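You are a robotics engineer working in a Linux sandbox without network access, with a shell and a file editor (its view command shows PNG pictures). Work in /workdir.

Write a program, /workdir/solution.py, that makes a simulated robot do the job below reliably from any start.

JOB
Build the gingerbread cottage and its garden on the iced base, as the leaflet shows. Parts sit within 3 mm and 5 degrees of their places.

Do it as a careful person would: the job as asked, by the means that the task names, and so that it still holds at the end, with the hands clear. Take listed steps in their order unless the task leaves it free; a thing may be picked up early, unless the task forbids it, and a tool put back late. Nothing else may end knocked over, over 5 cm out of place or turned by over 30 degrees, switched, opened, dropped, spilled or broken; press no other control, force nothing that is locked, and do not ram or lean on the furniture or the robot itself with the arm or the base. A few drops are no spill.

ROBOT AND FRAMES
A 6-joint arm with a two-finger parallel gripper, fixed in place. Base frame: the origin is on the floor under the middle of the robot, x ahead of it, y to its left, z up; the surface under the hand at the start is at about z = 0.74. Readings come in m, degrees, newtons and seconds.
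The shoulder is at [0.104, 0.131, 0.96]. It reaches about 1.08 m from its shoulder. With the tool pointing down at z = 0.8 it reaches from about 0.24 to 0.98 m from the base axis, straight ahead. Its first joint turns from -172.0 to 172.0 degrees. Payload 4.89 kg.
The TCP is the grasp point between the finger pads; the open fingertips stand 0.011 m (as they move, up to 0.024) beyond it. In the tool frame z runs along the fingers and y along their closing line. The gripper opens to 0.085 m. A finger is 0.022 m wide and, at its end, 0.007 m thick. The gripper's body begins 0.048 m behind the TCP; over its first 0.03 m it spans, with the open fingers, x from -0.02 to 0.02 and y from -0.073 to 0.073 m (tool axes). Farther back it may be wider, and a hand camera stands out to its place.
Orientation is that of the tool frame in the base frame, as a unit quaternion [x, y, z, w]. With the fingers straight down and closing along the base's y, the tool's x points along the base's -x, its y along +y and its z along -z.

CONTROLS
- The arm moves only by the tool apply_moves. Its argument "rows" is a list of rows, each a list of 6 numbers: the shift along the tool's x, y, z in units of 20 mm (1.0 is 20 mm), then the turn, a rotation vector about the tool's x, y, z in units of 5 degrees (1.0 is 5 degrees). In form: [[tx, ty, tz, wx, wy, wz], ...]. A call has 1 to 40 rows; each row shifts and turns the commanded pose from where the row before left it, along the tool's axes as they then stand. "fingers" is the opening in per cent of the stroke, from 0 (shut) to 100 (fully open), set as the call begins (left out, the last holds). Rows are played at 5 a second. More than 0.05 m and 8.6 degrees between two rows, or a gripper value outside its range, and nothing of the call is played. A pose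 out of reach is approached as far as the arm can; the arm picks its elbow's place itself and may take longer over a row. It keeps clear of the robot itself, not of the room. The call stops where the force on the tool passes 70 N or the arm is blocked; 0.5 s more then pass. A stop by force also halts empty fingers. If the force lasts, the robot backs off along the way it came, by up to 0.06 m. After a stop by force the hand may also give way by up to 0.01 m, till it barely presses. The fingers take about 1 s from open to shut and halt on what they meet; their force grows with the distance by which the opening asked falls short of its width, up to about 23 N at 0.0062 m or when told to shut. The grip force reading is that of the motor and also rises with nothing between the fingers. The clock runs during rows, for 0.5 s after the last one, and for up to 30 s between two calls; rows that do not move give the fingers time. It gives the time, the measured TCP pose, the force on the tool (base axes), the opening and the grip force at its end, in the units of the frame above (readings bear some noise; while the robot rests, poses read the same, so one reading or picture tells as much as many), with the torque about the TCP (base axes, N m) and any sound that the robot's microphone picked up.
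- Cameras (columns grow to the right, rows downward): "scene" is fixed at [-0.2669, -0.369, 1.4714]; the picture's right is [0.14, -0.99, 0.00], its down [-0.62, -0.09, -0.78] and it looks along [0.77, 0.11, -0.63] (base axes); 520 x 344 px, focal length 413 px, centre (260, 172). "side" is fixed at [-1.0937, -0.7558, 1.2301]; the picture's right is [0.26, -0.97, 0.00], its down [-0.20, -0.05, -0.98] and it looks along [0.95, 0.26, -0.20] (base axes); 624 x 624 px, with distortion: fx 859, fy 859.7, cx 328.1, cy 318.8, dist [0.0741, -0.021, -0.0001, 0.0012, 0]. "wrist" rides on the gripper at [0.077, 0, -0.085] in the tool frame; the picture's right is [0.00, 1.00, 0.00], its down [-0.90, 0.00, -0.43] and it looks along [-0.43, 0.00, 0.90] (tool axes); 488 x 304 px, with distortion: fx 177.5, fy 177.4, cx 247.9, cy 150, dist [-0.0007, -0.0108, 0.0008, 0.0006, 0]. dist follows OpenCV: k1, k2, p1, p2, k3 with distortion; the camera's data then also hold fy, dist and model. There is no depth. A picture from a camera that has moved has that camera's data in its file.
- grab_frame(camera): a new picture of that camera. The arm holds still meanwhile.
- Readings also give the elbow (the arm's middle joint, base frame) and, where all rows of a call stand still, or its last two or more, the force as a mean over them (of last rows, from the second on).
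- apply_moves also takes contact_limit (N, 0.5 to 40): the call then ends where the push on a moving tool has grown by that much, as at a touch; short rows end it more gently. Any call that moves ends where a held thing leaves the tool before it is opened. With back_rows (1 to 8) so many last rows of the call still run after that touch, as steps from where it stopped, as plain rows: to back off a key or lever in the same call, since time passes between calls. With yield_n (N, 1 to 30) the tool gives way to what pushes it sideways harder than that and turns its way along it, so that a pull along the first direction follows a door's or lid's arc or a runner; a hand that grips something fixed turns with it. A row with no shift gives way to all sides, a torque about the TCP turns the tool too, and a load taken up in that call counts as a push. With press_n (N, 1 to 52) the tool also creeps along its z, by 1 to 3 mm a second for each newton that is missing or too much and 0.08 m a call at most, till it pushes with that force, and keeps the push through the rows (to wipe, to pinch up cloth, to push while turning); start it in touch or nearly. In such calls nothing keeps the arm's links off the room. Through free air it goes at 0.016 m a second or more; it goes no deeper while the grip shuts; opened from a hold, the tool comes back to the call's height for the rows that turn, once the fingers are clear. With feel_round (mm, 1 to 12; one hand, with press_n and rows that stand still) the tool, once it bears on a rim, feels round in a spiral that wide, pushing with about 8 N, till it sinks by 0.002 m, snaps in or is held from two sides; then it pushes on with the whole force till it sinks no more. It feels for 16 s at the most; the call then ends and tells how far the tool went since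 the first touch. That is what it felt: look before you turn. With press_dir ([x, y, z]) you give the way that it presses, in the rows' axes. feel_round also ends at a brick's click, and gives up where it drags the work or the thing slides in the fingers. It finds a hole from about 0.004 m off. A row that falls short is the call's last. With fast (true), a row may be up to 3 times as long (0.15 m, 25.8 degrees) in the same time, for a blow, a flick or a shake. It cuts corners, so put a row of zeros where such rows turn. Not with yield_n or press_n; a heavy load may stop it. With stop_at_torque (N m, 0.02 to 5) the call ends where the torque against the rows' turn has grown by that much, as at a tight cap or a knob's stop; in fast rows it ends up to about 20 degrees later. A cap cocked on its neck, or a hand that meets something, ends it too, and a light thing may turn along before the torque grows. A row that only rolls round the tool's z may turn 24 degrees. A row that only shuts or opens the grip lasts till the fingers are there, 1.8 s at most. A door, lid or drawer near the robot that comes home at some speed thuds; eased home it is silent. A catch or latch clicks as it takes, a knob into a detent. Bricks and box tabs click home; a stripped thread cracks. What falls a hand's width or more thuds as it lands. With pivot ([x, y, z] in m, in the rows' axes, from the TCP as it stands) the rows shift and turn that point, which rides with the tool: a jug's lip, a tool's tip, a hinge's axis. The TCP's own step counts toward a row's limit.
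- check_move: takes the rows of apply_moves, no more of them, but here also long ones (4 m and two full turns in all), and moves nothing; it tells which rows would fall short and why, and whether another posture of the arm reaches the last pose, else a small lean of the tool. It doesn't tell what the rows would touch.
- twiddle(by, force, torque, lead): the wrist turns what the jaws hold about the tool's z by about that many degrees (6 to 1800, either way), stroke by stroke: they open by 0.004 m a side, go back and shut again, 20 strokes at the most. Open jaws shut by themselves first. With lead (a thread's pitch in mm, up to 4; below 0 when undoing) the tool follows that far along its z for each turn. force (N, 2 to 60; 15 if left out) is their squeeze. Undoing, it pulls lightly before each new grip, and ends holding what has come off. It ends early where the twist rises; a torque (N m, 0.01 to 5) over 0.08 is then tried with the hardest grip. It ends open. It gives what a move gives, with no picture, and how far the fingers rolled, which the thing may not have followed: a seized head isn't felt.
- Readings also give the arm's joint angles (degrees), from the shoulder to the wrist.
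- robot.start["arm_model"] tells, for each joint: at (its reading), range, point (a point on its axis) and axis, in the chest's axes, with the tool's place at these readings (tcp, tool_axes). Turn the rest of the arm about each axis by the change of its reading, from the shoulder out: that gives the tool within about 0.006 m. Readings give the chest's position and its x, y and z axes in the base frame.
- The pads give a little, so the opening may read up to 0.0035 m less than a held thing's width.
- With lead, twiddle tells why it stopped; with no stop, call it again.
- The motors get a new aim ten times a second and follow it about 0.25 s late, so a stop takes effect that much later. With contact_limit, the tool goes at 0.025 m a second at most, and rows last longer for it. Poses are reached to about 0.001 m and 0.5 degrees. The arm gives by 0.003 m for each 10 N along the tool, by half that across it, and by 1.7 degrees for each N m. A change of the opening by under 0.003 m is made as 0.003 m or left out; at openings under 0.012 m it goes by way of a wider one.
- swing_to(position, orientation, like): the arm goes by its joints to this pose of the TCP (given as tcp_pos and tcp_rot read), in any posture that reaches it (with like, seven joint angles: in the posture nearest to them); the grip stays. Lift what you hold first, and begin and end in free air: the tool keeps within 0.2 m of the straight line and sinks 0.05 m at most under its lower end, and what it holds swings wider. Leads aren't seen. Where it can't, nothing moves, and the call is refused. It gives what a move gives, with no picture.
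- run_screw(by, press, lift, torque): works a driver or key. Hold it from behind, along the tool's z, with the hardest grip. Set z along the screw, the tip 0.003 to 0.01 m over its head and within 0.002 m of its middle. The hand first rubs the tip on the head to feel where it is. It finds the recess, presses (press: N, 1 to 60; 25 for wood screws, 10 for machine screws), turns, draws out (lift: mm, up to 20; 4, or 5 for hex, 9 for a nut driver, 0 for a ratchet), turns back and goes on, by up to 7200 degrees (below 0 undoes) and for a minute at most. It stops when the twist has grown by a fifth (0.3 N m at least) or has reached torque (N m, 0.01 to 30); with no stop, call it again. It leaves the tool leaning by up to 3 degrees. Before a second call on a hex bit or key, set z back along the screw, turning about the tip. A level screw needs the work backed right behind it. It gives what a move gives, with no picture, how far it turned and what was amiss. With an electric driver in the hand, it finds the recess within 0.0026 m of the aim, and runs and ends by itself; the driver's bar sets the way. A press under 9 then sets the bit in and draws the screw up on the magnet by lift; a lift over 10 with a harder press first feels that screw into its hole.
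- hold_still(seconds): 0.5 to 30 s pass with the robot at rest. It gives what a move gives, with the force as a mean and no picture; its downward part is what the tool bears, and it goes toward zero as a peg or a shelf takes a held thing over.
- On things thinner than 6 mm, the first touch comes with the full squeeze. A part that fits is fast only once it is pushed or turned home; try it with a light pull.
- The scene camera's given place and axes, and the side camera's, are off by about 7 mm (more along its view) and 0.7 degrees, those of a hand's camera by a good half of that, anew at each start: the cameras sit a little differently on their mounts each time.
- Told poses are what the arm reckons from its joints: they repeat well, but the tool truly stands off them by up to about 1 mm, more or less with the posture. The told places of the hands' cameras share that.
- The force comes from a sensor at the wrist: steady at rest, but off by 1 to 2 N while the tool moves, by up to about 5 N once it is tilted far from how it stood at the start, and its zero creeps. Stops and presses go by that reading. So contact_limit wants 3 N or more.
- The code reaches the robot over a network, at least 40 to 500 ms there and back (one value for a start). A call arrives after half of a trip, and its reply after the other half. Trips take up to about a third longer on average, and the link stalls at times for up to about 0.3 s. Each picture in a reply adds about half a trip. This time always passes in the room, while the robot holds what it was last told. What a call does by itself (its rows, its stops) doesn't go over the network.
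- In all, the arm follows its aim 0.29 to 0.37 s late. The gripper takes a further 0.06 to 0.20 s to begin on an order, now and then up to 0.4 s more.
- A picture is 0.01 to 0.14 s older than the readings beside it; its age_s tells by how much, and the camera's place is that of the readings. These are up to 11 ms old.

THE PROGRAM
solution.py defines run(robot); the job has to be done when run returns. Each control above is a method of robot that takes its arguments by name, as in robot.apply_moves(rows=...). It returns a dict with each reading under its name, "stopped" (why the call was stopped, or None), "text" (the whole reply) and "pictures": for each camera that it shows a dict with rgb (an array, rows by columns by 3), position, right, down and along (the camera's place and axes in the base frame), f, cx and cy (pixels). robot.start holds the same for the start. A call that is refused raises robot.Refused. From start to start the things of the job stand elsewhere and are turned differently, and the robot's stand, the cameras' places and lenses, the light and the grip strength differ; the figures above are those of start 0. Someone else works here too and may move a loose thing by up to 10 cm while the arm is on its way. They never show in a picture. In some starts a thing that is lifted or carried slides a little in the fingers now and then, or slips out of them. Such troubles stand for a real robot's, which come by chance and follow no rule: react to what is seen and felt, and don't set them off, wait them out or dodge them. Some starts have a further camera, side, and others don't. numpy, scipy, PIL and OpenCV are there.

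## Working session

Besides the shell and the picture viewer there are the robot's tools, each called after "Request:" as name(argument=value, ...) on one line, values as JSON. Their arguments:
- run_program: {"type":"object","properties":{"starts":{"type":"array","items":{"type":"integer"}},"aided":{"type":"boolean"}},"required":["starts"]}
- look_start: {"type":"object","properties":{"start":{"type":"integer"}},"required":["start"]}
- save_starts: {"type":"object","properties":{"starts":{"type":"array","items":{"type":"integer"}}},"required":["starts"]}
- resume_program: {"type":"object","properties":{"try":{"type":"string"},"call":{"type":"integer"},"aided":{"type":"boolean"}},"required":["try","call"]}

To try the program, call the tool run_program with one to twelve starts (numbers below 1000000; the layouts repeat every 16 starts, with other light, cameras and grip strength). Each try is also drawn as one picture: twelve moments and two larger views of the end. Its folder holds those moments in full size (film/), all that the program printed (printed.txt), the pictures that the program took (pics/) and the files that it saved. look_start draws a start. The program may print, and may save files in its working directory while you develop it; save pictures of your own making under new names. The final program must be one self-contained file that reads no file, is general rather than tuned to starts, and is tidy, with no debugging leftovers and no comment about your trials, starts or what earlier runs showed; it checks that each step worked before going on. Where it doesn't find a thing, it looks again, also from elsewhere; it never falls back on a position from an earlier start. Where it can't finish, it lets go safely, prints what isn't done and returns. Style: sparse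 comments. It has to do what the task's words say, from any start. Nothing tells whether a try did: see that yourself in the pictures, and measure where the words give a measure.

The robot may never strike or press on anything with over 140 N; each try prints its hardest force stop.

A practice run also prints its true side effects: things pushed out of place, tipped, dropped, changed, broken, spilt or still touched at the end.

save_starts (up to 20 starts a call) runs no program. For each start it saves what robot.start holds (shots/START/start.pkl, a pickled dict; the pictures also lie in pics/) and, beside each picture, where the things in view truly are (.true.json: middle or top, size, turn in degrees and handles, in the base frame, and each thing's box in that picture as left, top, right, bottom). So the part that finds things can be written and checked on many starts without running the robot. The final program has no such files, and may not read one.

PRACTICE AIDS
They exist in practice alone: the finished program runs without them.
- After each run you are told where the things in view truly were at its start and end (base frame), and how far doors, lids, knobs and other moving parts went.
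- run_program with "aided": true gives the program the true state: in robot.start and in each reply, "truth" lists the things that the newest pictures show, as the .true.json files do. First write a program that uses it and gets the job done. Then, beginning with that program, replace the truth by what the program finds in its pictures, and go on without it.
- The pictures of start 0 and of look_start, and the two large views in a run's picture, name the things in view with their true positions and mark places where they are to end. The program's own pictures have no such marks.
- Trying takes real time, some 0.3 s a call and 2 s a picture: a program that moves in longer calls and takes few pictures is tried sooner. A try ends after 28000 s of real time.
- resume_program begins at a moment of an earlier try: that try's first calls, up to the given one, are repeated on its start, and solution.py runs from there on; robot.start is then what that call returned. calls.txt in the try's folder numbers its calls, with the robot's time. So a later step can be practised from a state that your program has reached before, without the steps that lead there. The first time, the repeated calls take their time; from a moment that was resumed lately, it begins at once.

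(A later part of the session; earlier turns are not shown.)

```bash
cd /workdir && cat src/30_arm.py src/40_bench.py
```

```text
# ---------------------------------------------------------------- the arm

STILL = [0.0] * 6
TRAVEL_STEP = 30.0
FINE_STEP = 3.0


def hand_balls(opening):
    """Rows of centre and radius that cover the hand and its camera, in the tool frame."""
    tip, inner = fingertip(opening), opening / 2
    balls = []
    for side in (-1, 1):
        balls += [(x, side * (inner + y), tip - 0.5, 0.5) for x in (-10.5, -3.5, 3.5, 10.5) for y in (0.5, 6.5)]
        balls += [(x, side * (inner + 4 + 0.2 * back), tip - back, 4)
                  for x in (-7, 0, 7) for back in (4, 10, 16, 22, 28, 34)]
        joint, knuckle = np.array([inner + 22, tip - 48]), np.array([51 + 0.12 * opening, -63 - 0.27 * opening])
        links = [joint + (knuckle - joint) * k for k in np.linspace(-0.15, 1, 6)] + [(inner + 10, tip - 40)]
        balls += [(x, side * y, z, 9) for x in (-8, 8) for y, z in links]
        balls += [(x, side * (inner / 2 + 10), z, 11) for x in (-9, 9) for z in (-40, -55, -70)]
    balls += [(0, 0, z, 42) for z in range(-92, -250, -25)]
    return np.array(balls + [(86, 0, -102, 28), (55, 0, -128, 22)], float)


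class Arm:
    def __init__(self, robot):
        self.robot = robot
        model = robot.start['arm_model']
        chest = np.array(robot.start['chest position']) * 1000
        self.zero, self.limits = np.array(model['at']), np.array(model['range'])
        self.points, self.axes = np.array(model['point']) * 1000 + chest, np.array(model['axis'])
        x_axis, _, z_axis = model['tool_axes']
        self.rest = from_axes(np.array(model['tcp']) * 1000 + chest, x_axis, z_axis)
        self.note(robot.start)
        self.aim = self.tool
        self.holding = False

    def note(self, reply):
        self.tool = frame(np.array(reply['tcp_pos']) * 1000,
                          Rotation.from_quat(reply['tcp_rot']).as_rotvec(degrees=True))
        self.joints = np.array(reply['joint angles'], float)
        self.opening = reply['gripper_width'] * 1000
        self.force = np.array(reply.get('mean force') or reply['wrist_force'], float)
        self.squeeze = reply['gripper_force']
        self.stopped = reply['stopped']

    def chain(self, joints):
        """The tool's pose, and a point and the axis of each joint."""
        pose, points, axes = np.eye(4), [], []
        for turn, point, axis in zip(joints - self.zero, self.points, self.axes):
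            points.append(carry(pose, point))
            axes.append(pose[:3, :3] @ axis)
            pose = pose @ frame(point, axis * turn) @ frame(-point)
        return pose @ self.rest, np.array(points), np.array(axes)

    def solve(self, goal, joints):
        for _ in range(12):
            pose, points, axes = self.chain(joints)
            miss = np.r_[goal[:3, 3] - pose[:3, 3], 4 * turn_of(goal @ inv(pose))]
            if np.linalg.norm(miss) < 1:
                within = (joints >= self.limits[:, 0] + 3) & (joints <= self.limits[:, 1] - 3)
                return joints if within[self.axes.any(1)].all() and joints[3] > 15 else None
            slope = np.vstack([np.radians(np.cross(axes, pose[:3, 3] - points)).T, 4 * axes.T])
            joints = joints + np.clip(np.linalg.solve(slope.T @ slope + 0.02 * np.eye(7), slope.T @ miss), -25, 25)
        return None

    def link_balls(self, joints):
        points = self.chain(joints)[1]
        centres = np.vstack([np.linspace(points[3], points[4], 8), np.linspace(points[4], points[5], 4),
                             np.linspace(points[5], points[6], 3)])
        return np.column_stack([centres, np.full(len(centres), 58.0)])

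    def route(self, start, joints, goal):
        """A straight way to the goal that the joints allow: a function of progress, and stations on it."""
        quaternion = Rotation.from_matrix(goal[:3, :3] @ start[:3, :3].T).as_quat()
        short = (2 * np.degrees(np.arctan2(quaternion[2], quaternion[3])) + 180) % 360 - 180
        lean = turn_of(yawed((0, 0, 0), -short) @ goal @ inv(start))
        shift = goal[:3, 3] - start[:3, 3]
        for yaw in (short, short - np.copysign(360, short)):
            def way(done, yaw=yaw):
                pose = yawed((0, 0, 0), yaw * done) @ frame(turn=lean * done) @ start
                pose[:3, 3] = start[:3, 3] + shift * done
                return pose

            turn = abs(yaw) + np.linalg.norm(lean)
            stations, now = [], joints
            for done in np.linspace(0, 1, 2 + int(max(turn / 12, np.linalg.norm(shift) / 15)))[1:]:
                now = self.solve(way(done), now)
                if now is None:
                    break
                stations.append((way(done), now))
            else:
                return way, turn, stations
        return None

    def play(self, poses, **options):
        """Rows count from the commanded pose, which no reading tells, so aim keeps track of it."""
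        for first in range(0, len(poses), 40):
            batch = poses[first:first + 40]
            steps = [inv(last) @ pose for last, pose in zip([self.aim] + batch, batch)]
            rows = [[float(v) for v in np.r_[step[:3, 3] / 20, turn_of(step) / 5]] for step in steps]
            self.note(self.robot.apply_moves(rows=rows, **options))
            self.aim = self.tool if self.stopped else batch[-1]
            if self.holding and ('left the tool' in (self.stopped or '') or self.squeeze < 0.4):
                raise Slipped('it slipped out of the fingers')
            if self.stopped:
                return False
        return True

    def move(self, *goals, step=TRAVEL_STEP):
        """Goes through the goals in free air."""
        poses, pose, joints = [], self.aim, self.joints
        for goal in goals:
            found = self.route(pose, joints, goal)
            if found is None:
                raise Trouble('a pose is out of reach')
            way, turn, stations = found
            count = 1 + int(max(turn / 7.5, gap(pose, goal)[0] / step))
            poses += [way(done) for done in np.linspace(0, 1, count + 1)[1:]]
            pose, joints = goal, stations[-1][1]
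        if not self.play(poses + [pose]):
            raise Trouble('the arm was stopped: ' + self.stopped)
        miss = inv(self.aim) @ self.tool
        self.aim = self.aim @ frame(0.3 * miss[:3, 3], 0.3 * turn_of(miss))

    def land(self, goal):
        """Comes down exactly on the goal. The joints stick in small moves, so each try starts from above."""
        for _ in range(4):
            self.move(raised(goal, 14), goal, step=8)
            if np.linalg.norm((self.tool - goal)[:2, 3]) + gap(self.tool, goal)[1] < 0.55:
                break

    def feel(self, goal, limit=4.0, step=FINE_STEP):
        """Creeps straight to the goal, or till it touches something. Gives the way left."""
        shift = self.aim[:3, 3] - goal[:3, 3]
        count = 1 + int(np.linalg.norm(shift) / step)
        if self.play([frame(shift * left) @ goal for left in np.linspace(1, 0, count + 1)[1:]], contact_limit=limit):
            return 0.0
        left = (self.tool - goal)[:3, 3] @ unit(shift)
        self.aim = frame(unit(shift) * left) @ goal
        return left

    def fingers(self, opening):
        self.note(self.robot.apply_moves(rows=[STILL] * 2, fingers=float(np.clip(opening / 0.87, 0, 100))))
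        return self.opening

    def picture(self, camera):
        return self.robot.grab_frame(camera=camera)['pictures'][camera]


# ---------------------------------------------------------------- the robot at the board

CAMERA = frame((77, 0, -85), (0, -25.5, 0))
DOWN = frame(turn=(0, 180, 0))
HALF_TURN = yawed((0, 0, 0), 180)
RACKS = [frame((-300, y, 0)) for y in (-100, -30, 40, 110)]
TABLE_TOP = box(1000, 1000, -60, -BOARD_THICKNESS), frame()
BOARD = box(420, 150, -BOARD_THICKNESS, 0), frame()
LEAFLET = Prism([(215, -10), (350, 270), (500, 270), (500, -10)], 600), yawed((0, 0, 0), 90)
FITTINGS = [(box(128, 98, 0, ICING - 2), frame()), (box(13, 13, 0, 20), frame((-210, -100, 0))),
            *[(box(70, 12, 0, 12), rack) for rack in RACKS],
            *[(box(44, 12, 0, 12), frame((x, 105, 0))) for x in (225, 325)],
            *[(box(14, 6, 0, 18), frame((355, y, 0))) for y in (-78, -2)]]


def hand_down(point, heading):
    """The tool pointing down, with its camera looking toward the heading."""
    return yawed(point, heading) @ DOWN


def viewpoint(target, heading, elevation, distance):
    return yawed(target, heading) @ frame(turn=(0, 90 + elevation, 0)) @ frame((0, 0, -distance)) @ inv(CAMERA)


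def placed(pose, balls):
    return np.column_stack([carry(pose, balls[:, :3]), balls[:, 3]])


def clearance(balls, things):
    return min((shape.distance(carry(inv(pose), balls[:, :3])) - balls[:, 3]).min() for shape, pose in things)


class Bench:
    """Knows the board's pose and the parts; load is the part in the hand and held its pose in the tool frame."""

    def __init__(self, robot):
        self.arm = Arm(robot)
        self.first_pictures = robot.start['pictures']
        self.mount, self.tint = np.eye(4), 1.0
        self.board = self.load = self.held = None
        self.parts = []

    def known(self, *but):
        return [(part.shape, part.pose) for part in self.parts
                if part.pose is not None and part is not self.load and part not in but]

    def things(self, *but):
        fixed = [TABLE_TOP, BOARD, LEAFLET, *FITTINGS]
        return [(shape, self.board @ pose) for shape, pose in fixed] + self.known(*but)

    def screens(self, *but):
        """All that may hide an edge in a picture."""
        load = [(self.load.shape, self.arm.tool @ self.held)] if self.load and self.load not in but else []
        return [(shape, self.board @ pose) for shape, pose in FITTINGS] + self.known(*but) + load

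    def look(self):
        return View(self.arm.picture('wrist'), self.mount, self.arm.tool, self.arm.opening, self.tint)

    def look_at(self, point, heading, elevation=64.5, distance=200):
        """A picture of the point from the nearest viewpoint that is free; the heading is in the board frame."""
        target = carry(inv(self.board), point)
        for turn, lower, farther in sorted(itertools.product((0, 25, -25, 50, -50, 90, -90), (0, 10, -10, 20), (0, 40, 80)),
                                           key=lambda k: abs(k[0]) / 2 + abs(k[1]) + k[2] / 4):
            plan = self.plan(self.board @ viewpoint(target, heading + turn, elevation - lower, distance + farther), 8)
            if plan:
                self.arm.move(*plan)
                return self.look()
        raise Trouble('no viewpoint is free')

    def overviews(self, first):
        """Wide pictures, of this point first and then of the whole board."""
        self.arm.fingers(80)
        targets = carry(self.board, [(-200, 0, 0), (0, -110, 0), (260, 0, 0), (0, 120, 0), (-330, 0, 0)])
        targets = sorted(targets, key=lambda target: np.linalg.norm(target - first))
        yield self.look_at(first, 90, 75, 290)
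        for heading in (110, 20):
            for target in targets:
                yield self.look_at(target, heading, 75, 300)

    def find_base(self):
        arm = self.arm
        height = TABLE + BOARD_THICKNESS
        views = [View(picture, tool=arm.tool if name == 'wrist' else None, opening=arm.opening)
                 for name, picture in self.first_pictures.items()]
        guesses = sorted((spot_base(view, height, arm.tool[:2, 3], 750, 6) for view in views), key=lambda g: -g[0])
        spots = [pose[:2, 3] for score, pose in guesses if score > 0.4]
        spots += [600 * np.array([np.cos(a), np.sin(a)]) for a in np.radians([-30, 0, -60, 30])]
        for spot in spots:
            goal = hand_down((*(spot - 40 * unit(spot)), height + 280), np.degrees(np.arctan2(spot[1], spot[0])))
            if arm.route(arm.tool, arm.joints, goal) is None:
                continue
            arm.move(goal)
            view = self.look()
            score, board = spot_base(view, height, spot, 330, 3)
            if score > 0.45:
                board, share = refine([view], BASE_TOP, board, (10, 10, 20, 0, 0, 5), reaches=(4, 3, 2, 1.5))
                if share > 0.6:
                    return board
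        raise Trouble('the iced base was not found')

    def survey(self):
        """Finds the base, calibrates the hand's camera on it and takes the grey of the board."""
        self.board = self.find_base()
        views, boards = [], []
        for heading, elevation in ((90, 85), (90, 52), (0, 75), (-30, 58), (180, 60), (170, 82)):
            view = self.look_at(carry(self.board, ICING * UP), heading, elevation, 185)
            board = search([view], BASE_TOP, around(self.board, x=(10, 1), y=(10, 1), z=(8, 4)))
            board, share = refine([view], BASE_TOP, board, (5, 5, 8, 2, 2, 2), reaches=(4, 3, 2, 1.5))
            if share > 0.5:
                views.append(view)
                boards.append(board)
        if len(views) < 4:
            raise Trouble('the iced base was not seen well enough')
        self.mount, self.board, miss = calibrate(views, boards, self.board)
        if miss > 0.5:
            raise Trouble('the views of the base do not agree')
        bare = carry(self.board, [(x, y, 0) for x in span(160, 20) for y in (-130, 130)])
        grey = np.median(np.vstack([colours[seen] for colours, seen in (view.colours(bare) for view in views)]), 0)
        self.tint = np.array([1, 1, 0.92]) * grey[1] / grey

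    def board_in(self, view):
        """The board's pose as this picture shows it, which cancels the arm's own error here."""
        board, share = refine([view], BASE_TOP, self.board, (1, 1, 0.5, 0, 0, 0.2), self.screens())
        return board if share > 0.5 else self.board

    def tool_balls(self):
        balls = hand_balls(self.arm.opening)
        if self.load:
            rims = np.vstack([self.load.shape.edges(1e4 * np.array(eye))[::2, :3] for eye in ((0, 1, 0), (1, 0.5, -1))])
            balls = np.vstack([balls, np.column_stack([carry(self.held, rims), np.zeros(len(rims))])])
        return balls

    def room(self, stations, balls, things):
        return clearance(np.vstack([np.vstack([placed(pose, balls), self.arm.link_balls(joints)])
                                    for pose, joints in stations]), things)

    def legs(self, corners):
        """The stations on each leg of a way through these poses, or None where the joints don't allow it."""
        pose, joints, legs = self.arm.tool, self.arm.joints, []
        for corner in corners:
            found = self.arm.route(pose, joints, corner)
            if found is None:
                return None
            legs.append(found[2])
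            pose, joints = found[2][-1]
        return legs

    def plan(self, goal, margin=2.0, via=None, then=None):
        """The lowest free way to the goal: up, across and down. The arm has to have room for a last move to then."""
        arm, things, balls = self.arm, self.things(), self.tool_balls()
        if clearance(placed(goal, balls), things) < margin:
            return None
        low, high = sorted((arm.aim[2, 3], goal[2, 3]))
        for height in (low, *np.arange(high, self.board[2, 3] + 330, 20)):
            for marks in ([] if via is None else [[arm.aim, via, goal]]) + [[arm.aim, goal]]:
                corners = [raised(pose, max(height - pose[2, 3], 0)) for pose in marks] + [goal]
                legs = self.legs(corners + [goal if then is None else then])
                if (legs and clearance(arm.link_balls(legs[-1][-1][1]), things) > 2
                        and self.room(sum(legs[1:-2], []), balls, things) > 12
                        and self.room(legs[-2], balls, things) >= margin):
                    return [c for c, last in zip(corners, [arm.aim] + corners) if max(gap(c, last)) > 0.01] or [goal]
        return None

    def travel(self, goals, step=TRAVEL_STEP, **options):
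        """Goes to the first of these poses that has a free way, and gives its index."""
        for index, goal in enumerate(goals):
            plan = self.plan(goal, **options)
            if plan:
                self.arm.move(*plan, step=step)
                return index
        raise Trouble('no way is free')

    def reach(self, part, grips, opening, back):
        """Brings the open hand to stand back from the first grip (in the part's frame) that has room; gives that grip."""
        self.arm.fingers(opening)
        things, balls = self.things(part), hand_balls(opening)
        for grip in grips:
            tool = part.pose @ grip
            hover = tool @ frame((0, 0, -back))
            if min(clearance(placed(tool @ frame((0, 0, -k)), balls), things) for k in (0, back / 2)) > 1:
                plan = self.plan(hover, then=tool)
                if plan:
                    self.arm.move(*plan)
                    return grip
        raise Trouble('the hand has no room to take it')

    def grasp(self, part, grip, back, width, light=False):
        """Comes in along the fingers and shuts them on the part."""
        arm, tool = self.arm, part.pose @ grip
        arm.move(tool @ frame((0, 0, -back)))
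        if arm.feel(tool, 5, 5) > 2:
            raise Trouble('the fingers met something')
        if light:
            for short in (0.3, 0.5, 0.6, 0.6):
                arm.fingers(width + 7)
                arm.fingers(width - short)
                if arm.squeeze > 2:
                    break
        else:
            arm.fingers(width - 3)
        if arm.squeeze < 0.8 or abs(arm.opening - width) > 2.9:
            raise Trouble('the fingers did not close on it')
        self.load, self.held, arm.holding = part, inv(arm.tool) @ part.pose, True

    def release(self, back):
        """Opens the fingers and draws them back."""
        arm = self.arm
        self.load.pose = arm.tool @ self.held
        self.load, self.held, arm.holding = None, None, False
        arm.fingers(min(arm.opening + 15, 85))
        arm.move(arm.aim @ frame((0, 0, -back)), step=10)

    def lose_load(self):
        part = self.load
        part.pose, part.hint = None, carry(self.arm.tool @ self.held, part.middle)
        self.load, self.held, self.arm.holding = None, None, False

    def back_off(self):
        """Gets the hand clear after a step that failed."""
        arm = self.arm
        if not self.load:
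            arm.fingers(min(max(arm.opening + 12, 22), 85))
            arm.feel(arm.aim @ frame((0, 0, -40)), 10, 5)
        arm.feel(raised(arm.aim, 25 if self.load else 50), 10, 5)
```

```bash
cd /workdir && cat src/50_parts.py
```

```text
# ---------------------------------------------------------------- the parts

class Part:
    """home and place are in the board frame. pose is where the part was last seen; if None, hint is where to look."""
    middle = np.zeros(3)
    lies_loose = False
    patience = 8

    def __init__(self, bench, name, shape, home, place):
        self.bench, self.arm = bench, bench.arm
        self.name, self.shape, self.place = name, shape, place
        self.home, self.hint = home, carry(bench.board, home[:3, 3])
        self.pose = None
        self.done = False
        self.tries = 0

    def fit(self, views, pose, doubt):
        return refine(views, self.shape, pose, doubt, self.bench.screens(self))

    def in_place(self):
        place = self.bench.board @ self.place
        return (np.linalg.norm(carry(self.pose, self.middle) - carry(place, self.middle)) < 3
                and self.askew(inv(place) @ self.pose) < 5)

    def askew(self, turned):
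        return min(gap(turned, way)[1] for way in (np.eye(4), HALF_TURN))

    def advance(self):
        """Takes the next step with this part. It is done once it is seen in its place."""
        if self.bench.load is not self:
            if self.pose is None or not self.confirm():
                self.hint = self.hint if self.pose is None else carry(self.pose, self.middle)
                self.pose = None
                self.hunt()
            self.done = self.in_place()
            if self.done:
                return
        self.tries += 1
        self.work()

    def work(self):
        if self.bench.load is not self:
            self.fetch()
        self.put()

    def put_back(self):
        bench = self.bench
        goals = [bench.board @ self.home @ way @ inv(bench.held) for way in (np.eye(4), HALF_TURN)]
        goal = goals[bench.travel([raised(goal, 30) for goal in goals], 14)]
        self.arm.feel(raised(goal, -2), 3)
        bench.release(45)


class Biscuit(Part):
    """A wall, gable or tree. It waits in a rack and goes entry mm down into slots or notches.

    grip is the height at which it is taken, and stop a flat spot of icing beside its place.
    """
    SEATED = (3, 0.7, 0.5, 4, 0.2, 0.5)
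    LOOSE = (3, 3, 3, 4, 3, 3)
    CARRY_HEIGHT = 22

    def __init__(self, bench, name, shape, home, place, grip, entry, stop):
        super().__init__(bench, name, shape, home, place)
        self.grip, self.entry, self.stop = grip, entry, stop
        self.middle = shape.middle
        self.pose = bench.board @ home
        self.fragile = shape in (NOTCHED_TREE, POINTED_TREE)
        self.views = []

    def doubt(self):
        local = inv(self.bench.board @ self.home) @ self.pose
        return self.SEATED if abs(local[1:3, 3]).max() < 1.5 else self.LOOSE

    def confirm(self):
        bench = self.bench
        lengthwise = (inv(bench.board) @ self.pose)[:3, 0]
        heading = 150 if abs(lengthwise[0]) > 0.7 else 125
        guess, self.views = self.pose, []
        for turn in (0, -100):
            self.views.append(bench.look_at(carry(guess, self.middle), heading + turn, 60, 135 + self.middle[2]))
            pose = search(self.views, self.shape, around(guess, x=(5, 1), rx=(7, 0.7)), bench.screens(self))
            pose, share = self.fit(self.views, pose, self.doubt())
            if share > 0.45:
                self.pose = pose
                if turn or self.doubt() == self.SEATED or self.in_place():
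                    return True
        return False

    def hunt(self):
        bench = self.bench
        colour = is_green if self.fragile else is_brown
        known = bench.known(self)
        for overview in bench.overviews(np.r_[self.hint[:2], bench.board[2, 3]]):
            mask = cv2.erode((patch(overview, colour, known) > 0).astype(np.uint8), np.ones((2, 2), np.uint8))
            _, _, stats, centres = cv2.connectedComponentsWithStats(mask)
            points = [overview.at_height(centre, bench.board[2, 3] + 20)
                      for centre, area in zip(centres[1:], stats[1:, 4]) if area > 60]
            points = [point for point in points if (abs(carry(inv(bench.board), point)[:2]) < (520, 220)).all()]
            for point in sorted(points, key=lambda point: np.linalg.norm(point - self.hint))[:2]:
                self.views = [bench.look_at(point, heading, 58, 220) for heading in (20, 90, 160)]
                patches = [patch(view, colour, known) for view in self.views]
                upturn = frame(self.middle, (0, 180, 0)) @ frame(-self.middle)
                fits = [self.fit(self.views, pose @ way, self.LOOSE)
                        for pose in best_covers(self.views, patches, self.shape, point) for way in (np.eye(4), upturn)]
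                pose, share = max(fits, key=lambda fit: fit[1])
                if share > 0.5:
                    self.pose = pose
                    return
        raise Trouble('it was not found')

    def fetch(self):
        bench, arm = self.bench, self.arm
        top = self.shape.high[2]
        back = top + 28 - self.grip
        grips = sorted((hand_down((0, 0, self.grip), heading) for heading in (0, 180)),
                       key=lambda grip: gap(self.pose @ grip, bench.board @ hand_down((0, 0, 0), 170))[1])
        grip = bench.reach(self, grips, 24, back + 6)
        pose, share = self.fit(self.views + [bench.look()], self.pose, self.doubt())
        if share < 0.4:
            raise Trouble('it is no longer there')
        self.pose = pose
        bench.grasp(self, grip, back, 7, self.fragile)
        shift = (grip @ bench.held)[:3, 3] * (1, 0, 1)
        bench.held = inv(grip) @ frame(shift)
        arm.move(arm.aim @ frame((0, 0, -18)), step=6)

    def touch_down(self, stop):
        """Sets the foot on flat icing, which levels the part and tells how deep it hangs in the fingers."""
        bench, arm = self.bench, self.arm
        arm.feel(raised(stop @ inv(bench.held), -1.5), 3 if self.fragile else 5)
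        sunk = (arm.tool @ bench.held - stop)[2, 3]
        bench.held = inv(arm.tool) @ raised(arm.tool @ bench.held, -sunk)
        return sunk

    def sight(self):
        """Measures the base and the held part in one picture, and gives the board's pose."""
        bench, view = self.bench, self.bench.look()
        bench.held = inv(view.tool) @ refine([view], self.shape, view.tool @ bench.held, (0, 0.5, 0, 0.5, 0, 0.5))[0]
        return bench.board_in(view)

    def corner_first(self, seat):
        """Dips one corner into the slot, draws it to the slot's end and lets the rest follow."""
        arm, half = self.arm, self.shape.outline[0, 0]
        tilt = np.degrees(np.arcsin(3 / half))

        def corner_at(x, z, tilt):
            return seat @ frame((half + x, 0, z), (0, tilt, 0)) @ frame((-half, 0, 0)) @ inv(self.bench.held)

        arm.land(corner_at(-2.5, 13, tilt))
        if arm.feel(corner_at(-2.5, 5.5, tilt), 3):
            return False
        arm.move(corner_at(1.5, 5.5, tilt), corner_at(1.5, 5, 0), corner_at(0, 4, 0), step=1.5)
        return arm.feel(corner_at(0, -2.5, 0), 3 if self.fragile else 5) < 5

    def straight_down(self, seat):
        arm, goal = self.arm, seat @ inv(self.bench.held)
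        arm.land(raised(goal, self.entry + 10))
        return arm.feel(raised(goal, -2.5), 3 if self.fragile else 5) < 8

    def put(self):
        bench, arm = self.bench, self.arm
        facing = bench.board @ hand_down((0, 0, 0), 135)
        places = sorted((self.place, self.place @ HALF_TURN), key=lambda p: gap(bench.board @ p @ inv(bench.held), facing)[1])
        stops = [bench.board @ frame((*self.stop, ICING) - self.place[:3, 3]) @ place for place in places]
        hovers = [raised(stop @ inv(bench.held), self.CARRY_HEIGHT) for stop in stops]
        along = min((bench.board @ frame((np.copysign(165, self.home[0, 3]), self.stop[1], ICING + self.CARRY_HEIGHT))
                     @ way @ inv(bench.held) for way in (np.eye(4), HALF_TURN)), key=lambda via: gap(via, arm.aim)[1])
        choice = bench.travel(hovers, step=14, via=along if gap(arm.aim, hovers[0])[0] > 150 else None)
        place, stop = places[choice], stops[choice]
        for miss in (0, 0.8, -0.8, 1.6, -1.6):
            self.touch_down(stop)
            above = raised(bench.board @ place @ inv(bench.held), self.entry + 14)
            arm.move(raised(arm.aim, above[2, 3] - arm.aim[2, 3]), above, step=12)
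            board = self.sight()
            if self.entry == 10:
                seated = self.corner_first(board @ place @ frame((0, miss, 0)))
            else:
                seated = self.straight_down(board @ place @ frame((miss, 0, 0)))
            if seated:
                bench.release(self.shape.high[2] - self.grip + 45)
                return
            arm.move(raised(above, 6), raised(stop @ inv(bench.held), above[2, 3] + 6 - (stop @ inv(bench.held))[2, 3]), step=8)
        raise Trouble('it did not go into its place')


class Knobbed(Part):
    """A part that is found by a round knob of one colour."""

    def knobs(self, view, height):
        """Knobs in the picture that aren't on a part that is in its place."""
        fixed = [(part.shape, part.pose) for part in self.bench.parts if part.done]
        points = blobs(view, self.colour, height, self.radius)
        return [point for point in points if not any(
            shape.hides(carry(inv(pose), point[None]), carry(inv(pose), view.eye))[0] for shape, pose in fixed)]

    def triangulate(self, point):
        """Two close views of the knob near this point, and its middle. None if it doesn't show in both."""
        views, points = [], []
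        for heading in (45, 135, 90, 200):
            view = self.bench.look_at(point, heading, 64, 175)
            seen = [p for p in self.knobs(view, point[2]) if np.linalg.norm(p - point) < 60]
            if seen:
                point = min(seen, key=lambda p: np.linalg.norm(p - point))
                views.append(view)
                points.append(point)
            if len(views) == 2:
                return views, crossing([view.eye for view in views], points)
            if heading == 135 and not views:
                break
        return None

    def hunt(self):
        bench = self.bench
        for overview in bench.overviews(np.r_[self.hint[:2], bench.board[2, 3]]):
            points = [point for point in self.knobs(overview, bench.board[2, 3] + 15)
                      if (abs(carry(inv(bench.board), point)[:2]) < (540, 260)).all()]
            for point in sorted(points, key=lambda point: np.linalg.norm(point - self.hint))[:3]:
                found = self.triangulate(point)
                self.pose = found and self.measure(*found)
                if self.pose is not None:
                    return
        raise Trouble('it was not found')


class Roof(Knobbed):
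    colour, radius = staticmethod(is_red), 10
    lies_loose = True

    def measure(self, views, knob):
        poses = np.vstack([around(yawed(knob, yaw), rx=(48, 4), ry=(48, 4)) for yaw in range(0, 180, 4)])
        pose = search(views, ROOF, poses @ frame(-GUMDROP))
        pose, share = self.fit(views, search(views, ROOF, around(pose, x=(4, 2), y=(4, 2), z=(4, 2), rz=(3, 1.5))), (3,) * 6)
        return pose if share > 0.55 else None

    def confirm(self):
        heading = 90 if self.pose[2, 2] > 0.9 else 90 + np.copysign(50, (inv(self.bench.board) @ self.pose)[0, 2])
        views = [self.bench.look_at(self.pose[:3, 3], heading, 60, 200)]
        pose = search(views, ROOF, around(self.pose, x=(6, 1), y=(6, 1), rz=(6, 1.5)), self.bench.screens(self))
        self.pose, share = self.fit(views, pose, (2, 2, 1, 2, 2, 3))
        return share > 0.5 and self.in_place()

    def fetch(self):
        bench, arm = self.bench, self.arm
        facing = bench.board @ hand_down((0, 0, 0), 90)
        grips = sorted((hand_down((0, 0, 32), heading) for heading in range(0, 360, 45)),
                       key=lambda grip: gap(self.pose @ grip, facing)[1] + 400 * abs(grip[1, 0]))
        grip = bench.reach(self, grips, 40, 45)
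        view = bench.look()
        pose, share = self.fit([view], self.pose, (2, 2, 1, 1, 1, 2))
        if share < 0.55 or not any(np.linalg.norm(p - carry(pose, GUMDROP)) < 5
                                   for p in blobs(view, is_red, carry(pose, GUMDROP)[2], self.radius)):
            self.pose = None
            raise Trouble('it is no longer there')
        self.pose = pose
        bench.grasp(self, grip, 22, 18)
        arm.move(arm.aim @ frame((0, 0, -40)), step=8)

    def sight(self):
        bench, view = self.bench, self.bench.look()
        knob = from_axes(carry(view.tool @ bench.held, GUMDROP), view.tool[:3, 0], view.tool[:3, 2])
        poses = around(knob, x=(10, 1), z=(12, 1), ry=(6, 1.5)) @ inv(knob) @ view.tool @ bench.held
        pose, share = refine([view], ROOF, search([view], ROOF, poses), (1, 0.5, 1, 1, 1, 1))
        if share > 0.4:
            bench.held = inv(view.tool) @ pose
        return bench.board_in(view)

    def put(self):
        bench, arm = self.bench, self.arm
        ways = sorted((np.eye(4), HALF_TURN), key=lambda way: -(self.place @ way @ inv(bench.held))[2, 0])

        def tool_at(board, x, z):
            return board @ self.place @ frame((x, 0, z)) @ way @ inv(bench.held)

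        way = ways[bench.travel([bench.board @ self.place @ frame((-6, 0, 28)) @ way @ inv(bench.held) for way in ways], 14)]
        board = self.sight()
        arm.move(tool_at(board, -1.5, 14))
        left = arm.feel(tool_at(board, -1.5, -4), 3.5)
        if not 1 < left < 6.5:
            raise Trouble('it did not come to lie on the gables')
        bench.release(40)


class Stick(Part):
    lies_loose = True

    def __init__(self, bench, name, shape, home, place):
        super().__init__(bench, name, shape, home, place)
        self.pose = bench.board @ home
        self.views = []

    def askew(self, turned):
        return min(angle(turned[:3, 1], way) for way in ((0, 1, 0), (0, -1, 0)))

    def confirm(self):
        bench = self.bench
        self.views = [bench.look_at(self.pose[:3, 3], 45, 64.5, 170)]
        pose = search(self.views, STICK, around(self.pose, x=(5, 1), y=(20, 1)), bench.screens(self))
        self.pose, share = self.fit(self.views, pose, (3, 3, 1, 1, 0, 2))
        return share > 0.45

    def hunt(self):
        raise Trouble('it was not found')

    def fetch(self):
        bench, arm = self.bench, self.arm
        facing = bench.board @ hand_down((0, 0, 0), 90)
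        grips = sorted((hand_down((0, 0, fingertip(12) - 4), heading) for heading in (90, -90)),
                       key=lambda grip: gap(self.pose @ grip, facing)[1])
        grip = bench.reach(self, grips, 32, 30)
        pose, share = self.fit(self.views + [bench.look()], self.pose, (3, 3, 1, 1, 0, 2))
        if share < 0.4:
            raise Trouble('it is no longer there')
        self.pose = pose
        bench.grasp(self, grip, 14, 12)
        arm.move(raised(arm.aim, 30), step=8)

    def put(self):
        bench, arm = self.bench, self.arm
        facing = bench.board @ hand_down((0, 0, 0), 90)
        places = sorted((self.place, self.place @ HALF_TURN), key=lambda p: gap(bench.board @ p @ inv(bench.held), facing)[1])
        place = places[bench.travel([bench.board @ raised(place, 22) @ inv(bench.held) for place in places], 14)]
        view = bench.look()
        bench.held = inv(view.tool) @ refine([view], STICK, view.tool @ bench.held, (0.5, 1, 2, 1, 0, 0.5))[0]
        goal = bench.board_in(view) @ place @ inv(bench.held)
        arm.move(raised(goal, 12))
        if arm.feel(raised(goal, -2), 3) > 9:
            raise Trouble('it did not come to lie on the ridge')
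        bench.release(40)


class Lollipop(Knobbed):
    """It is planted with the hand aslant. If it can't be taken that way, it is first laid on a free spot."""
    colour, radius = staticmethod(is_orange), 15
    middle = 0.39 * TIP
    lies_loose = True
    patience = 30
    FREE_SPOT = (240, -60, 15)
    STOP = (26, 12, ICING - SLOT_FLOOR)

    def askew(self, turned):
        return angle(turned[:3, 2], UP)

    def in_hole(self, pose):
        return np.linalg.norm(carry(pose, TIP) - carry(self.bench.board @ self.place, TIP)) < 6

    def measure(self, views, knob):
        screens = self.bench.screens(self)
        ball = search(views, BALL, around(frame(knob), x=(5, 1), y=(5, 1), z=(8, 1)), screens)
        ball, share = refine(views, BALL, ball, (3, 3, 3, 0, 0, 0), screens)
        if share < 0.5:
            return None
        poses = np.array([ball @ yawed((0, 0, 0), yaw) @ frame(turn=(0, 90 - dip, 0))
                          for yaw in range(0, 360, 2) for dip in range(-14, 27, 2)])
        tip = carry(self.bench.board @ self.place, TIP)
        planted = ball[2, 3] - tip[2] > 55
        pose = from_axes(ball[:3, 3], (1, 0, 0), ball[:3, 3] - tip) if planted else whitest(views, poses)
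        pose, share = self.fit(views, pose, (1, 1, 1, 3, 3, 0))
        return pose if share > 0.5 else None

    def confirm(self):
        bench = self.bench
        views = [bench.look_at(carry(self.pose, TIP / 2), heading, 50, 170) for heading in (150, 230)]
        poses = around(bench.board @ self.place @ frame(TIP), rx=(18, 1), ry=(18, 1)) @ frame(-TIP)
        self.pose, share = self.fit(views, search(views, LOLLIPOP, poses, bench.screens(self)), (2, 2, 1, 3, 3, 0))
        return share > 0.5 and self.in_hole(self.pose)

    @staticmethod
    def plantable(held):
        stick = -held[:3, 2]
        return 24 < angle(stick, UP) < 60 and angle(stick * (1, 1, 0), (1, 0, 0)) < 35

    def grips(self):
        """Ways to take the ball from above, the handiest first."""
        ball, stick = self.pose[:3, 3], -self.pose[:3, 2]
        rated = []
        for lean, toward, heading in itertools.product((0, 12, 24, 36, 48), range(0, 360, 30), range(0, 360, 15)):
            tool = yawed(ball, toward) @ frame(turn=(0, lean, 0)) @ hand_down((0, 0, 0), heading - toward)
            local = stick @ tool[:3, :3]
            if (lean or not toward) and abs(local[1]) < 0.6 and local[2] > -0.2:
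                grip = inv(self.pose) @ tool @ frame((2, 0, 8 - fingertip(30)))
                cost = abs(angle(local, UP) - 42) if self.plantable(inv(grip)) else 200 + lean
                rated.append((cost + 100 * abs(local[1]), len(rated), grip))
        return [grip for _, _, grip in sorted(rated)]

    def fetch(self):
        bench, arm = self.bench, self.arm
        grip = bench.reach(self, self.grips(), 44, 45)
        pose, share = refine([bench.look()], BALL, self.pose, (1, 1, 0.3, 0, 0, 0), bench.screens(self))
        if share < 0.4:
            self.pose = None
            raise Trouble('it is no longer there')
        self.pose = pose
        bench.grasp(self, grip, 22, 28.5)
        bench.held[1, 3] = 0
        arm.move(raised(arm.aim, 40), step=8)

    def put_back(self):
        bench, arm = self.bench, self.arm
        turned = inv(bench.board) @ arm.aim @ bench.held
        turned[:3, 3] = 0
        poses = sorted((yawed(self.FREE_SPOT, yaw) @ turned for yaw in range(0, 360, 15)), key=lambda pose: pose[1, 2])
        goals = [bench.board @ pose @ inv(bench.held) for pose in poses]
        goal = goals[bench.travel([raised(goal, 30) for goal in goals], 14)]
        arm.feel(raised(goal, -2), 3)
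        bench.release(45)
        self.pose, self.hint = None, self.pose[:3, 3]

    def sight(self, stop):
        """Sets the tip on flat icing, where one picture tells its place. Gives the board's pose."""
        bench, arm = self.bench, self.arm
        if arm.feel(raised(stop @ inv(bench.held), -8), 3) == 0:
            raise Trouble('its tip did not touch the icing')
        view = bench.look()
        board = bench.board_in(view)
        tip = carry(inv(board) @ view.tool @ bench.held, TIP)
        nib = search([view], NIB, around(board @ frame((*tip[:2], ICING)), x=(12, 0.4), y=(8, 0.4)))
        ball = carry(view.tool, bench.held[:3, 3]) + (ICING - tip[2]) * UP
        pose = from_axes(nib[:3, 3], (view.tool @ bench.held)[:3, 0], ball - nib[:3, 3]) @ frame(-TIP)
        bench.held = inv(view.tool) @ pose
        return board

    def put(self):
        bench, arm = self.bench, self.arm
        if not self.plantable(bench.held):
            return self.put_back()
        places = sorted((self.place @ yawed((0, 0, 0), yaw) for yaw in range(0, 360, 15)),
                        key=lambda place: (place @ inv(bench.held))[0, 2])
        things, balls = bench.things(), hand_balls(44)
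        places = [p for p in places if clearance(placed(bench.board @ p @ inv(bench.held), balls), things) > 6]
        stops = [bench.board @ frame(self.STOP) @ place for place in places]
        choice = bench.travel([raised(stop, 20) @ inv(bench.held) for stop in stops], 14)
        board = self.sight(stops[choice])
        for miss in ((0, 0), (3, 0), (-3, 0), (0, 3), (0, -3)):
            goal = board @ frame((*miss, 0)) @ places[choice] @ inv(bench.held)
            arm.move(raised(arm.aim, 8), step=6)
            arm.land(raised(goal, 16))
            if arm.feel(raised(goal, -4), 3) < 7:
                return bench.release(45)
        raise Trouble('it did not go into its hole')

    def straighten(self):
        """The square hole has play. Eased over from one corner into the far one, the stick stays there upright."""
        bench, arm = self.bench, self.arm
        lean = (inv(bench.board @ self.place) @ self.pose)[:3, 3] * (1, 1, 0)
        corner = np.sign(lean)
        goal = -0.6 * corner if abs(lean[:2]).min() > 7.5 else 9.5 * corner
        way = unit(goal - lean)

        def behind(board, ball, back):
            point = ball - (23 + back) * way + (fingertip(16) - 8) * UP
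            return board @ self.place @ hand_down(point, np.degrees(np.arctan2(way[1], way[0])))

        arm.fingers(16)
        bench.travel([raised(behind(bench.board, lean, 6), 30)])
        board = bench.board_in(bench.look())
        if arm.feel(behind(board, lean, 6), 3):
            raise Trouble('the fingers met something')
        arm.move(behind(board, goal, 0), step=1.2)
        arm.move(behind(board, goal, 8), step=1.2)
        arm.move(raised(arm.aim, 35))

    def work(self):
        if self.bench.load is not self and self.in_hole(self.pose):
            self.straighten()
        else:
            super().work()


# ---------------------------------------------------------------- the job

def kit(bench):
    """The parts in the leaflet's order."""
    def wall(name, rack, x):
        return Biscuit(bench, name, WALL, rack, yawed((x, HOUSE[1], SLOT_FLOOR), 90), 66, 10, (x - 14, HOUSE[1]))

    def gable(name, rack, y, stop):
        return Biscuit(bench, name, GABLE, rack, frame((HOUSE[0], y, ICING)), 102, 56, (HOUSE[0], stop))

    def roof(name, y, yaw):
        place = yawed((*HOUSE, ICING + 118), yaw) @ frame(turn=(0, 45, 0)) @ frame((41.2, 0, 0))
        return Roof(bench, name, ROOF, yawed((240, y, 0), 90), place)

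    return [wall('right wall', RACKS[1], HOUSE[0] + 42), wall('left wall', RACKS[0], HOUSE[0] - 42),
            gable('window gable', RACKS[3], HOUSE[1] + 40, 82), gable('door gable', RACKS[2], HOUSE[1] - 40, -74),
            roof('left roof', -90, 180), roof('right roof', 10, 0),
            Stick(bench, 'candy stick', STICK, frame((355, -40, 20)), frame((*HOUSE, ICING + 124.5))),
            Biscuit(bench, 'notched tree', NOTCHED_TREE, frame((225, 105, 0)), frame((*TREE, SLOT_FLOOR)),
                    72, 10, (88, -5)),
            Biscuit(bench, 'pointed tree', POINTED_TREE, frame((325, 105, 0)), yawed((*TREE, SLOT_FLOOR), 90),
                    107.5, 82, (100, 18)),
            Lollipop(bench, 'lollipop', LOLLIPOP, frame((-200, 0, 0)), frame((*HOLE, SLOT_FLOOR + 66)))]


def build(bench):
    """Works on the first part that isn't done. What only lies in its place is seen to again after any trouble."""
    while not all(part.done for part in bench.parts):
        part = bench.load or next(part for part in bench.parts if not part.done)
        if part.tries > part.patience:
            raise Trouble(f'the {part.name} could not be put in its place')
        try:
            part.advance()
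        except Trouble as trouble:
            print(f'{part.name}: {trouble}')
            part.tries += 1
            if isinstance(trouble, Slipped):
                bench.lose_load()
            bench.back_off()
            for other in bench.parts:
                other.done &= not other.lies_loose


def run(robot):
    bench = Bench(robot)
    try:
        bench.survey()
        bench.parts = kit(bench)
        build(bench)
        robot.hold_still(seconds=8)
        for part in bench.parts:
            part.done = not part.lies_loose
        build(bench)
        print('The cottage and its garden are built.')
    except (Trouble, robot.Refused) as trouble:
        print(f'Stopped: {trouble}. Not done:', ', '.join(p.name for p in bench.parts if not p.done) or 'all parts')
    try:
        if bench.load:
            bench.load.put_back()
        bench.arm.move(raised(bench.arm.aim, 60))
    except (Trouble, robot.Refused) as trouble:
        print(f'The hand could not be taken away: {trouble}.')
```

```bash
cd /workdir && cat src/dbg.py build.sh tmp/key.sh tmp/fits.py tmp/zoom.py tmp/calls.py; ls; ls tmp; nproc; free -g
```

```text
# ---- development only
import pickle, traceback, time, os
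_LOG = {'views': [], 'fits': [], 'calls': [], 'held': [], 'truth': []}
_job = [None]
_truth = [None]
def _pic(self, camera):
    r = self.robot.grab_frame(camera=camera)
    _truth[0] = r.get('truth')
    return r['pictures'][camera]
Arm.picture = _pic
def _fmt(pose):
    return '%s %s' % (np.round(pose[:3, 3], 1).tolist(), np.round(turn_of(pose), 1).tolist())
_view_init = View.__init__
def _vi(self, picture, mount=np.eye(4), tool=None, opening=None, tint=1.0):
    _view_init(self, picture, mount, tool, opening, tint)
    self.n = len(_LOG['views'])
    _LOG['views'].append((picture, mount, tool, opening, tint))
    j = _job[0]
    _LOG['held'].append((j.load.name, j.held, _name(j.load.shape)) if j and j.load else None)
    _LOG['truth'].append(_truth[0])
    if j and j.load and _truth[0]:
        ts = [t for t in _truth[0] if j.load.name.split()[-1] in t['name']]
        if ts:
            t = min(ts, key=lambda t: np.linalg.norm(np.array(t['centre']) * 1000 - tool[:3, 3]))
            print('  T v%d' % self.n, 'true-est', np.round(carry(inv(j.board), np.array(t['centre']) * 1000) - carry(inv(j.board) @ tool @ j.held, j.load.middle), 1), 'tilt', t['tilt'])
View.__init__ = _vi
def _name(shape):
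    return [k for k, v in globals().items() if v is shape and k.isupper()][0]
_refine = refine
def refine(views, shape, pose, doubt, *a, **k):
    out = _refine(views, shape, pose, doubt, *a, **k)
    others = a[0] if a else k.get('others', ())
    b = _job[0].board if _job[0].board is not None else np.eye(4)
    pts = [v.project(carry(out[0], v.visible_edges(shape, out[0], others)[:, :3])) for v in views]
    _LOG['fits'].append(([v.n for v in views], _name(shape), pose, out[0], out[1], pts, b))
    print('  fit#%d %s v%s %.2f by %s at %s' % (len(_LOG['fits']) - 1, _name(shape), [v.n for v in views], out[1], _fmt(inv(pose) @ out[0]), _fmt(inv(b) @ out[0])))
    return out
_note = Arm.note
def _nt(self, reply):
    _note(self, reply)
    self.reply = reply
    _LOG['calls'].append({k: v for k, v in reply.items() if k not in ('pictures', 'arm_model')})
    extra = [l for l in reply['text'].split('\n') if l.split(':')[0] not in ('clock', 'tcp_pos', 'tcp_rot', 'wrist_force', 'mean force', 'torque', 'gripper_width', 'gripper_force', 'joint angles', 'elbow', 'chest position', 'chest axes', "joints allow a turn about the tool's z of") and 'changed by as much' not in l]
    if extra: print('  !! t=%.1f' % reply['clock'], extra)
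Arm.note = _nt
def _wrap(cls, name, post=None):
    f = vars(cls)[name]
    def g(self, *a, **k):
        if post is None: print('==', name, getattr(self, 'name', ''), 't=%.0f' % _job[0].arm.reply['clock'], 'cpu %.0f' % time.process_time(), 'call', len(_LOG['calls']) + len(_LOG['views']) - len(_job[0].first_pictures) - 1)
        r = f(self, *a, **k)
        if post: post(self, r, *a, **k)
        return r
    setattr(cls, name, g)
def _pm(self, r, *goals, **k):
    d, a = gap(self.tool, goals[-1])
    if d > 1.8 or a > 0.7: print('  landed off %.2f mm %.2f deg' % (d, a))
_wrap(Arm, 'move', _pm)
_wrap(Arm, 'feel', lambda self, r, goal, *a, **k: print('  feel left %.2f' % r, np.round((inv(goal) @ self.tool)[:3, 3], 1), 'stop' if self.stopped else '', self.force, 'w %.1f g %.1f' % (self.opening, self.squeeze)))
_wrap(Bench, 'grasp', lambda self, r, *a, **k: print('  grasped w %.1f g %.1f' % (self.arm.opening, self.arm.squeeze), 'held', _fmt(self.held)))
_wrap(Bench, 'survey', lambda self, r: print('  mount', _fmt(self.mount), 'board', _fmt(self.board), 'tint', np.round(self.tint, 2)))
_wrap(Biscuit, 'touch_down', lambda self, r, *a: print('  touch-down: hung lower by %.1f' % r))
for _c in (Part, Biscuit, Knobbed, Roof, Stick, Lollipop):
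    for _n in list(vars(_c)):
        if _n in ('fetch', 'put', 'hunt', 'confirm', 'put_back', 'straighten', 'stand_up', 'regrip'): _wrap(_c, _n)
_job_init = Bench.__init__
def _ji(self, robot):
    _job[0] = self
    _job_init(self, robot)
Bench.__init__ = _ji
_run = run
def run(robot):
    try:
        _run(robot)
    except Exception:
        print(traceback.format_exc())
    finally:
        print('\n' * 45)
        print('END t=%.0f cpu %.0f views %d' % (_job[0].arm.reply['clock'], time.process_time(), len(_LOG['views'])), 'not done:', [p.name for p in _job[0].parts if not p.done])
        pickle.dump(_LOG, open('log.pkl', 'wb'))


def _restore(robot, run, done):
    L = pickle.load(open('/workdir/runs/%s/log.pkl' % run, 'rb'))
    bench = Bench(robot)
    bench.mount, bench.board, bench.tint = L['views'][-1][1], L['fits'][-1][6], L['views'][-1][4]
    bench.parts = kit(bench)
    for part in bench.parts[:done]:
        part.pose, part.done = bench.board @ part.place, True
    return bench, L
def _true(bench, key):
    r = bench.arm.robot.grab_frame(camera='scene')
    ts = [t for t in r['truth'] + bench.arm.robot.grab_frame(camera='wrist')['truth'] if key in t['name']]
    t = ts[0]
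    print('  TRUE', key, np.round(carry(inv(bench.board), np.array(t['centre']) * 1000), 1), 'tilt', t['tilt'], 'yaw', t['yaw'])
    return t
#!/bin/bash
cd /workdir
cat src/[0-9]*.py > core.py
if [ "$1" = final ]; then cp core.py solution.py; else cat core.py src/dbg.py $1 > solution.py; fi
python3 -c "import solution"
#!/bin/bash
# key.sh RUN : troubles only
for d in /workdir/runs/$1*; do echo "## $(basename $d)"; grep -E '^[a-zA-Z]|!!' $d/printed.txt | cut -c1-150 | uniq -c | head -${2:-14}; done
import sys; sys.path.insert(0,'/workdir')
from core import *
import pickle, glob
run=glob.glob("/workdir/runs/"+sys.argv[1].zfill(3).replace(":","_start")+("*" if ":" not in sys.argv[1] else ""))[0]
L=pickle.load(open(run+'/log.pkl','rb'))
ims=[];S=float(__import__('os').environ.get('S',2))
for a in sys.argv[2:]:
    if a[0]=='v': items=[(int(a[1:]),None,a)]
    else:
        f=L['fits'][int(a)]; items=[(n,p,'#%s v%d %s %.2f'%(a,n,f[1],f[4])) for n,p in zip(f[0],f[5])]
    for n,p,t in items:
        v=View(*L['views'][n]); im=v.rgb[:,:,::-1].astype('u1')
        im=cv2.resize(im,None,fx=S,fy=S,interpolation=cv2.INTER_CUBIC)
        cs=cv2.findContours(cv2.resize(v.free,None,fx=S,fy=S),cv2.RETR_LIST,cv2.CHAIN_APPROX_NONE)[0]; cv2.drawContours(im,cs,-1,(160,80,0),1)
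        if p is not None:
            for q in (p+0.5)*S-0.5: cv2.circle(im,tuple(np.round(q*16).astype(int)),10,(0,255,0),-1,cv2.LINE_AA,4)
        W=int(320*S);H=int(260*S)
        c=(p.mean(0)*S if p is not None and len(p) else np.array([244,130])*S)
        x0=int(np.clip(c[0]-W/2,0,im.shape[1]-W));y0=int(np.clip(c[1]-H/2,0,im.shape[0]-H))
        im=im[y0:y0+H,x0:x0+W].copy(); cv2.putText(im,t,(5,18),0,0.55,(0,255,255),1,cv2.LINE_AA); ims.append(im)
cols=min(3,len(ims))
while len(ims)%cols: ims.append(ims[0]*0)
cv2.imwrite('/workdir/tmp/a.png',np.vstack([np.hstack(ims[i:i+cols]) for i in range(0,len(ims),cols)]))
import sys; sys.path.insert(0,'/workdir')
from core import *
import pickle, glob
# zoom.py RUN x0 y0 w h scale views...
run=glob.glob("/workdir/runs/"+sys.argv[1].zfill(3).replace(":","_start")+("*" if ":" not in sys.argv[1] else ""))[0]
L=pickle.load(open(run+'/log.pkl','rb'))
x0,y0,w,h,S=map(int,sys.argv[2:7])
ims=[]
for n in map(int,sys.argv[7:]):
    im=L['views'][n][0]['rgb'][y0:y0+h,x0:x0+w,::-1]
    im=cv2.resize(im,None,fx=S,fy=S,interpolation=cv2.INTER_CUBIC)
    cv2.putText(im,str(n),(5,18),0,0.55,(0,255,255),1,cv2.LINE_AA); ims.append(im)
cols=max(1,min(len(ims),1900//(w*S)))
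while len(ims)%cols: ims.append(ims[0]*0)
cv2.imwrite('/workdir/tmp/b.png',np.vstack([np.hstack(ims[i:i+cols]) for i in range(0,len(ims),cols)]))
import sys,pickle,glob,numpy as np
sys.path.insert(0,'/workdir')
from core import *
run=glob.glob(f'/workdir/runs/{sys.argv[1]}*')[0]
L=pickle.load(open(run+'/log.pkl','rb'))
b=(L['fits'] or pickle.load(open('/workdir/runs/020_start7/log.pkl','rb'))['fits'])[-1][6]
t0,t1=float(sys.argv[2]),float(sys.argv[3])
for c in L['calls']:
    if t0<=c['clock']<=t1:
        T=inv(b)@frame(np.array(c['tcp_pos'])*1000,Rotation.from_quat(c['tcp_rot']).as_rotvec(degrees=True))
        print('%.1f'%c['clock'],np.round(T[:3,3],1),'F',c['wrist_force'],'T',c['torque'],'w %.1f'%(c['gripper_width']*1000),'g',c['gripper_force'],(c['stopped'] or '')[:110])
build.sh
core.py
pics
runs
shots
solution.py
src
start0
tmp
a.png
all_scene.png
all_wrist.png
b.png
cal0.py
cal1.py
cal7.pkl
calls.py
ev.py
exp1.py
exp10.py
exp2.py
exp3.py
exp4.py
exp5.py
exp6.py
exp7.py
exp8.py
exp9.py
fits.py
fore.py
geo.py
imp.py
inhand.pkl
inhand2.pkl
inhand_data.py
key.sh
lay.py
leaf.py
lg.py
lol.py
mont.py
o1.txt
o2.txt
plant.py
rect.py
src_old
strip.py
t1.py
tip.py
track1.py
track2.py
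zoom.py
2
               total        used        free      shared  buff/cache   available
Mem:               3           0           3           0           0           3
Swap:              0           0           0
```

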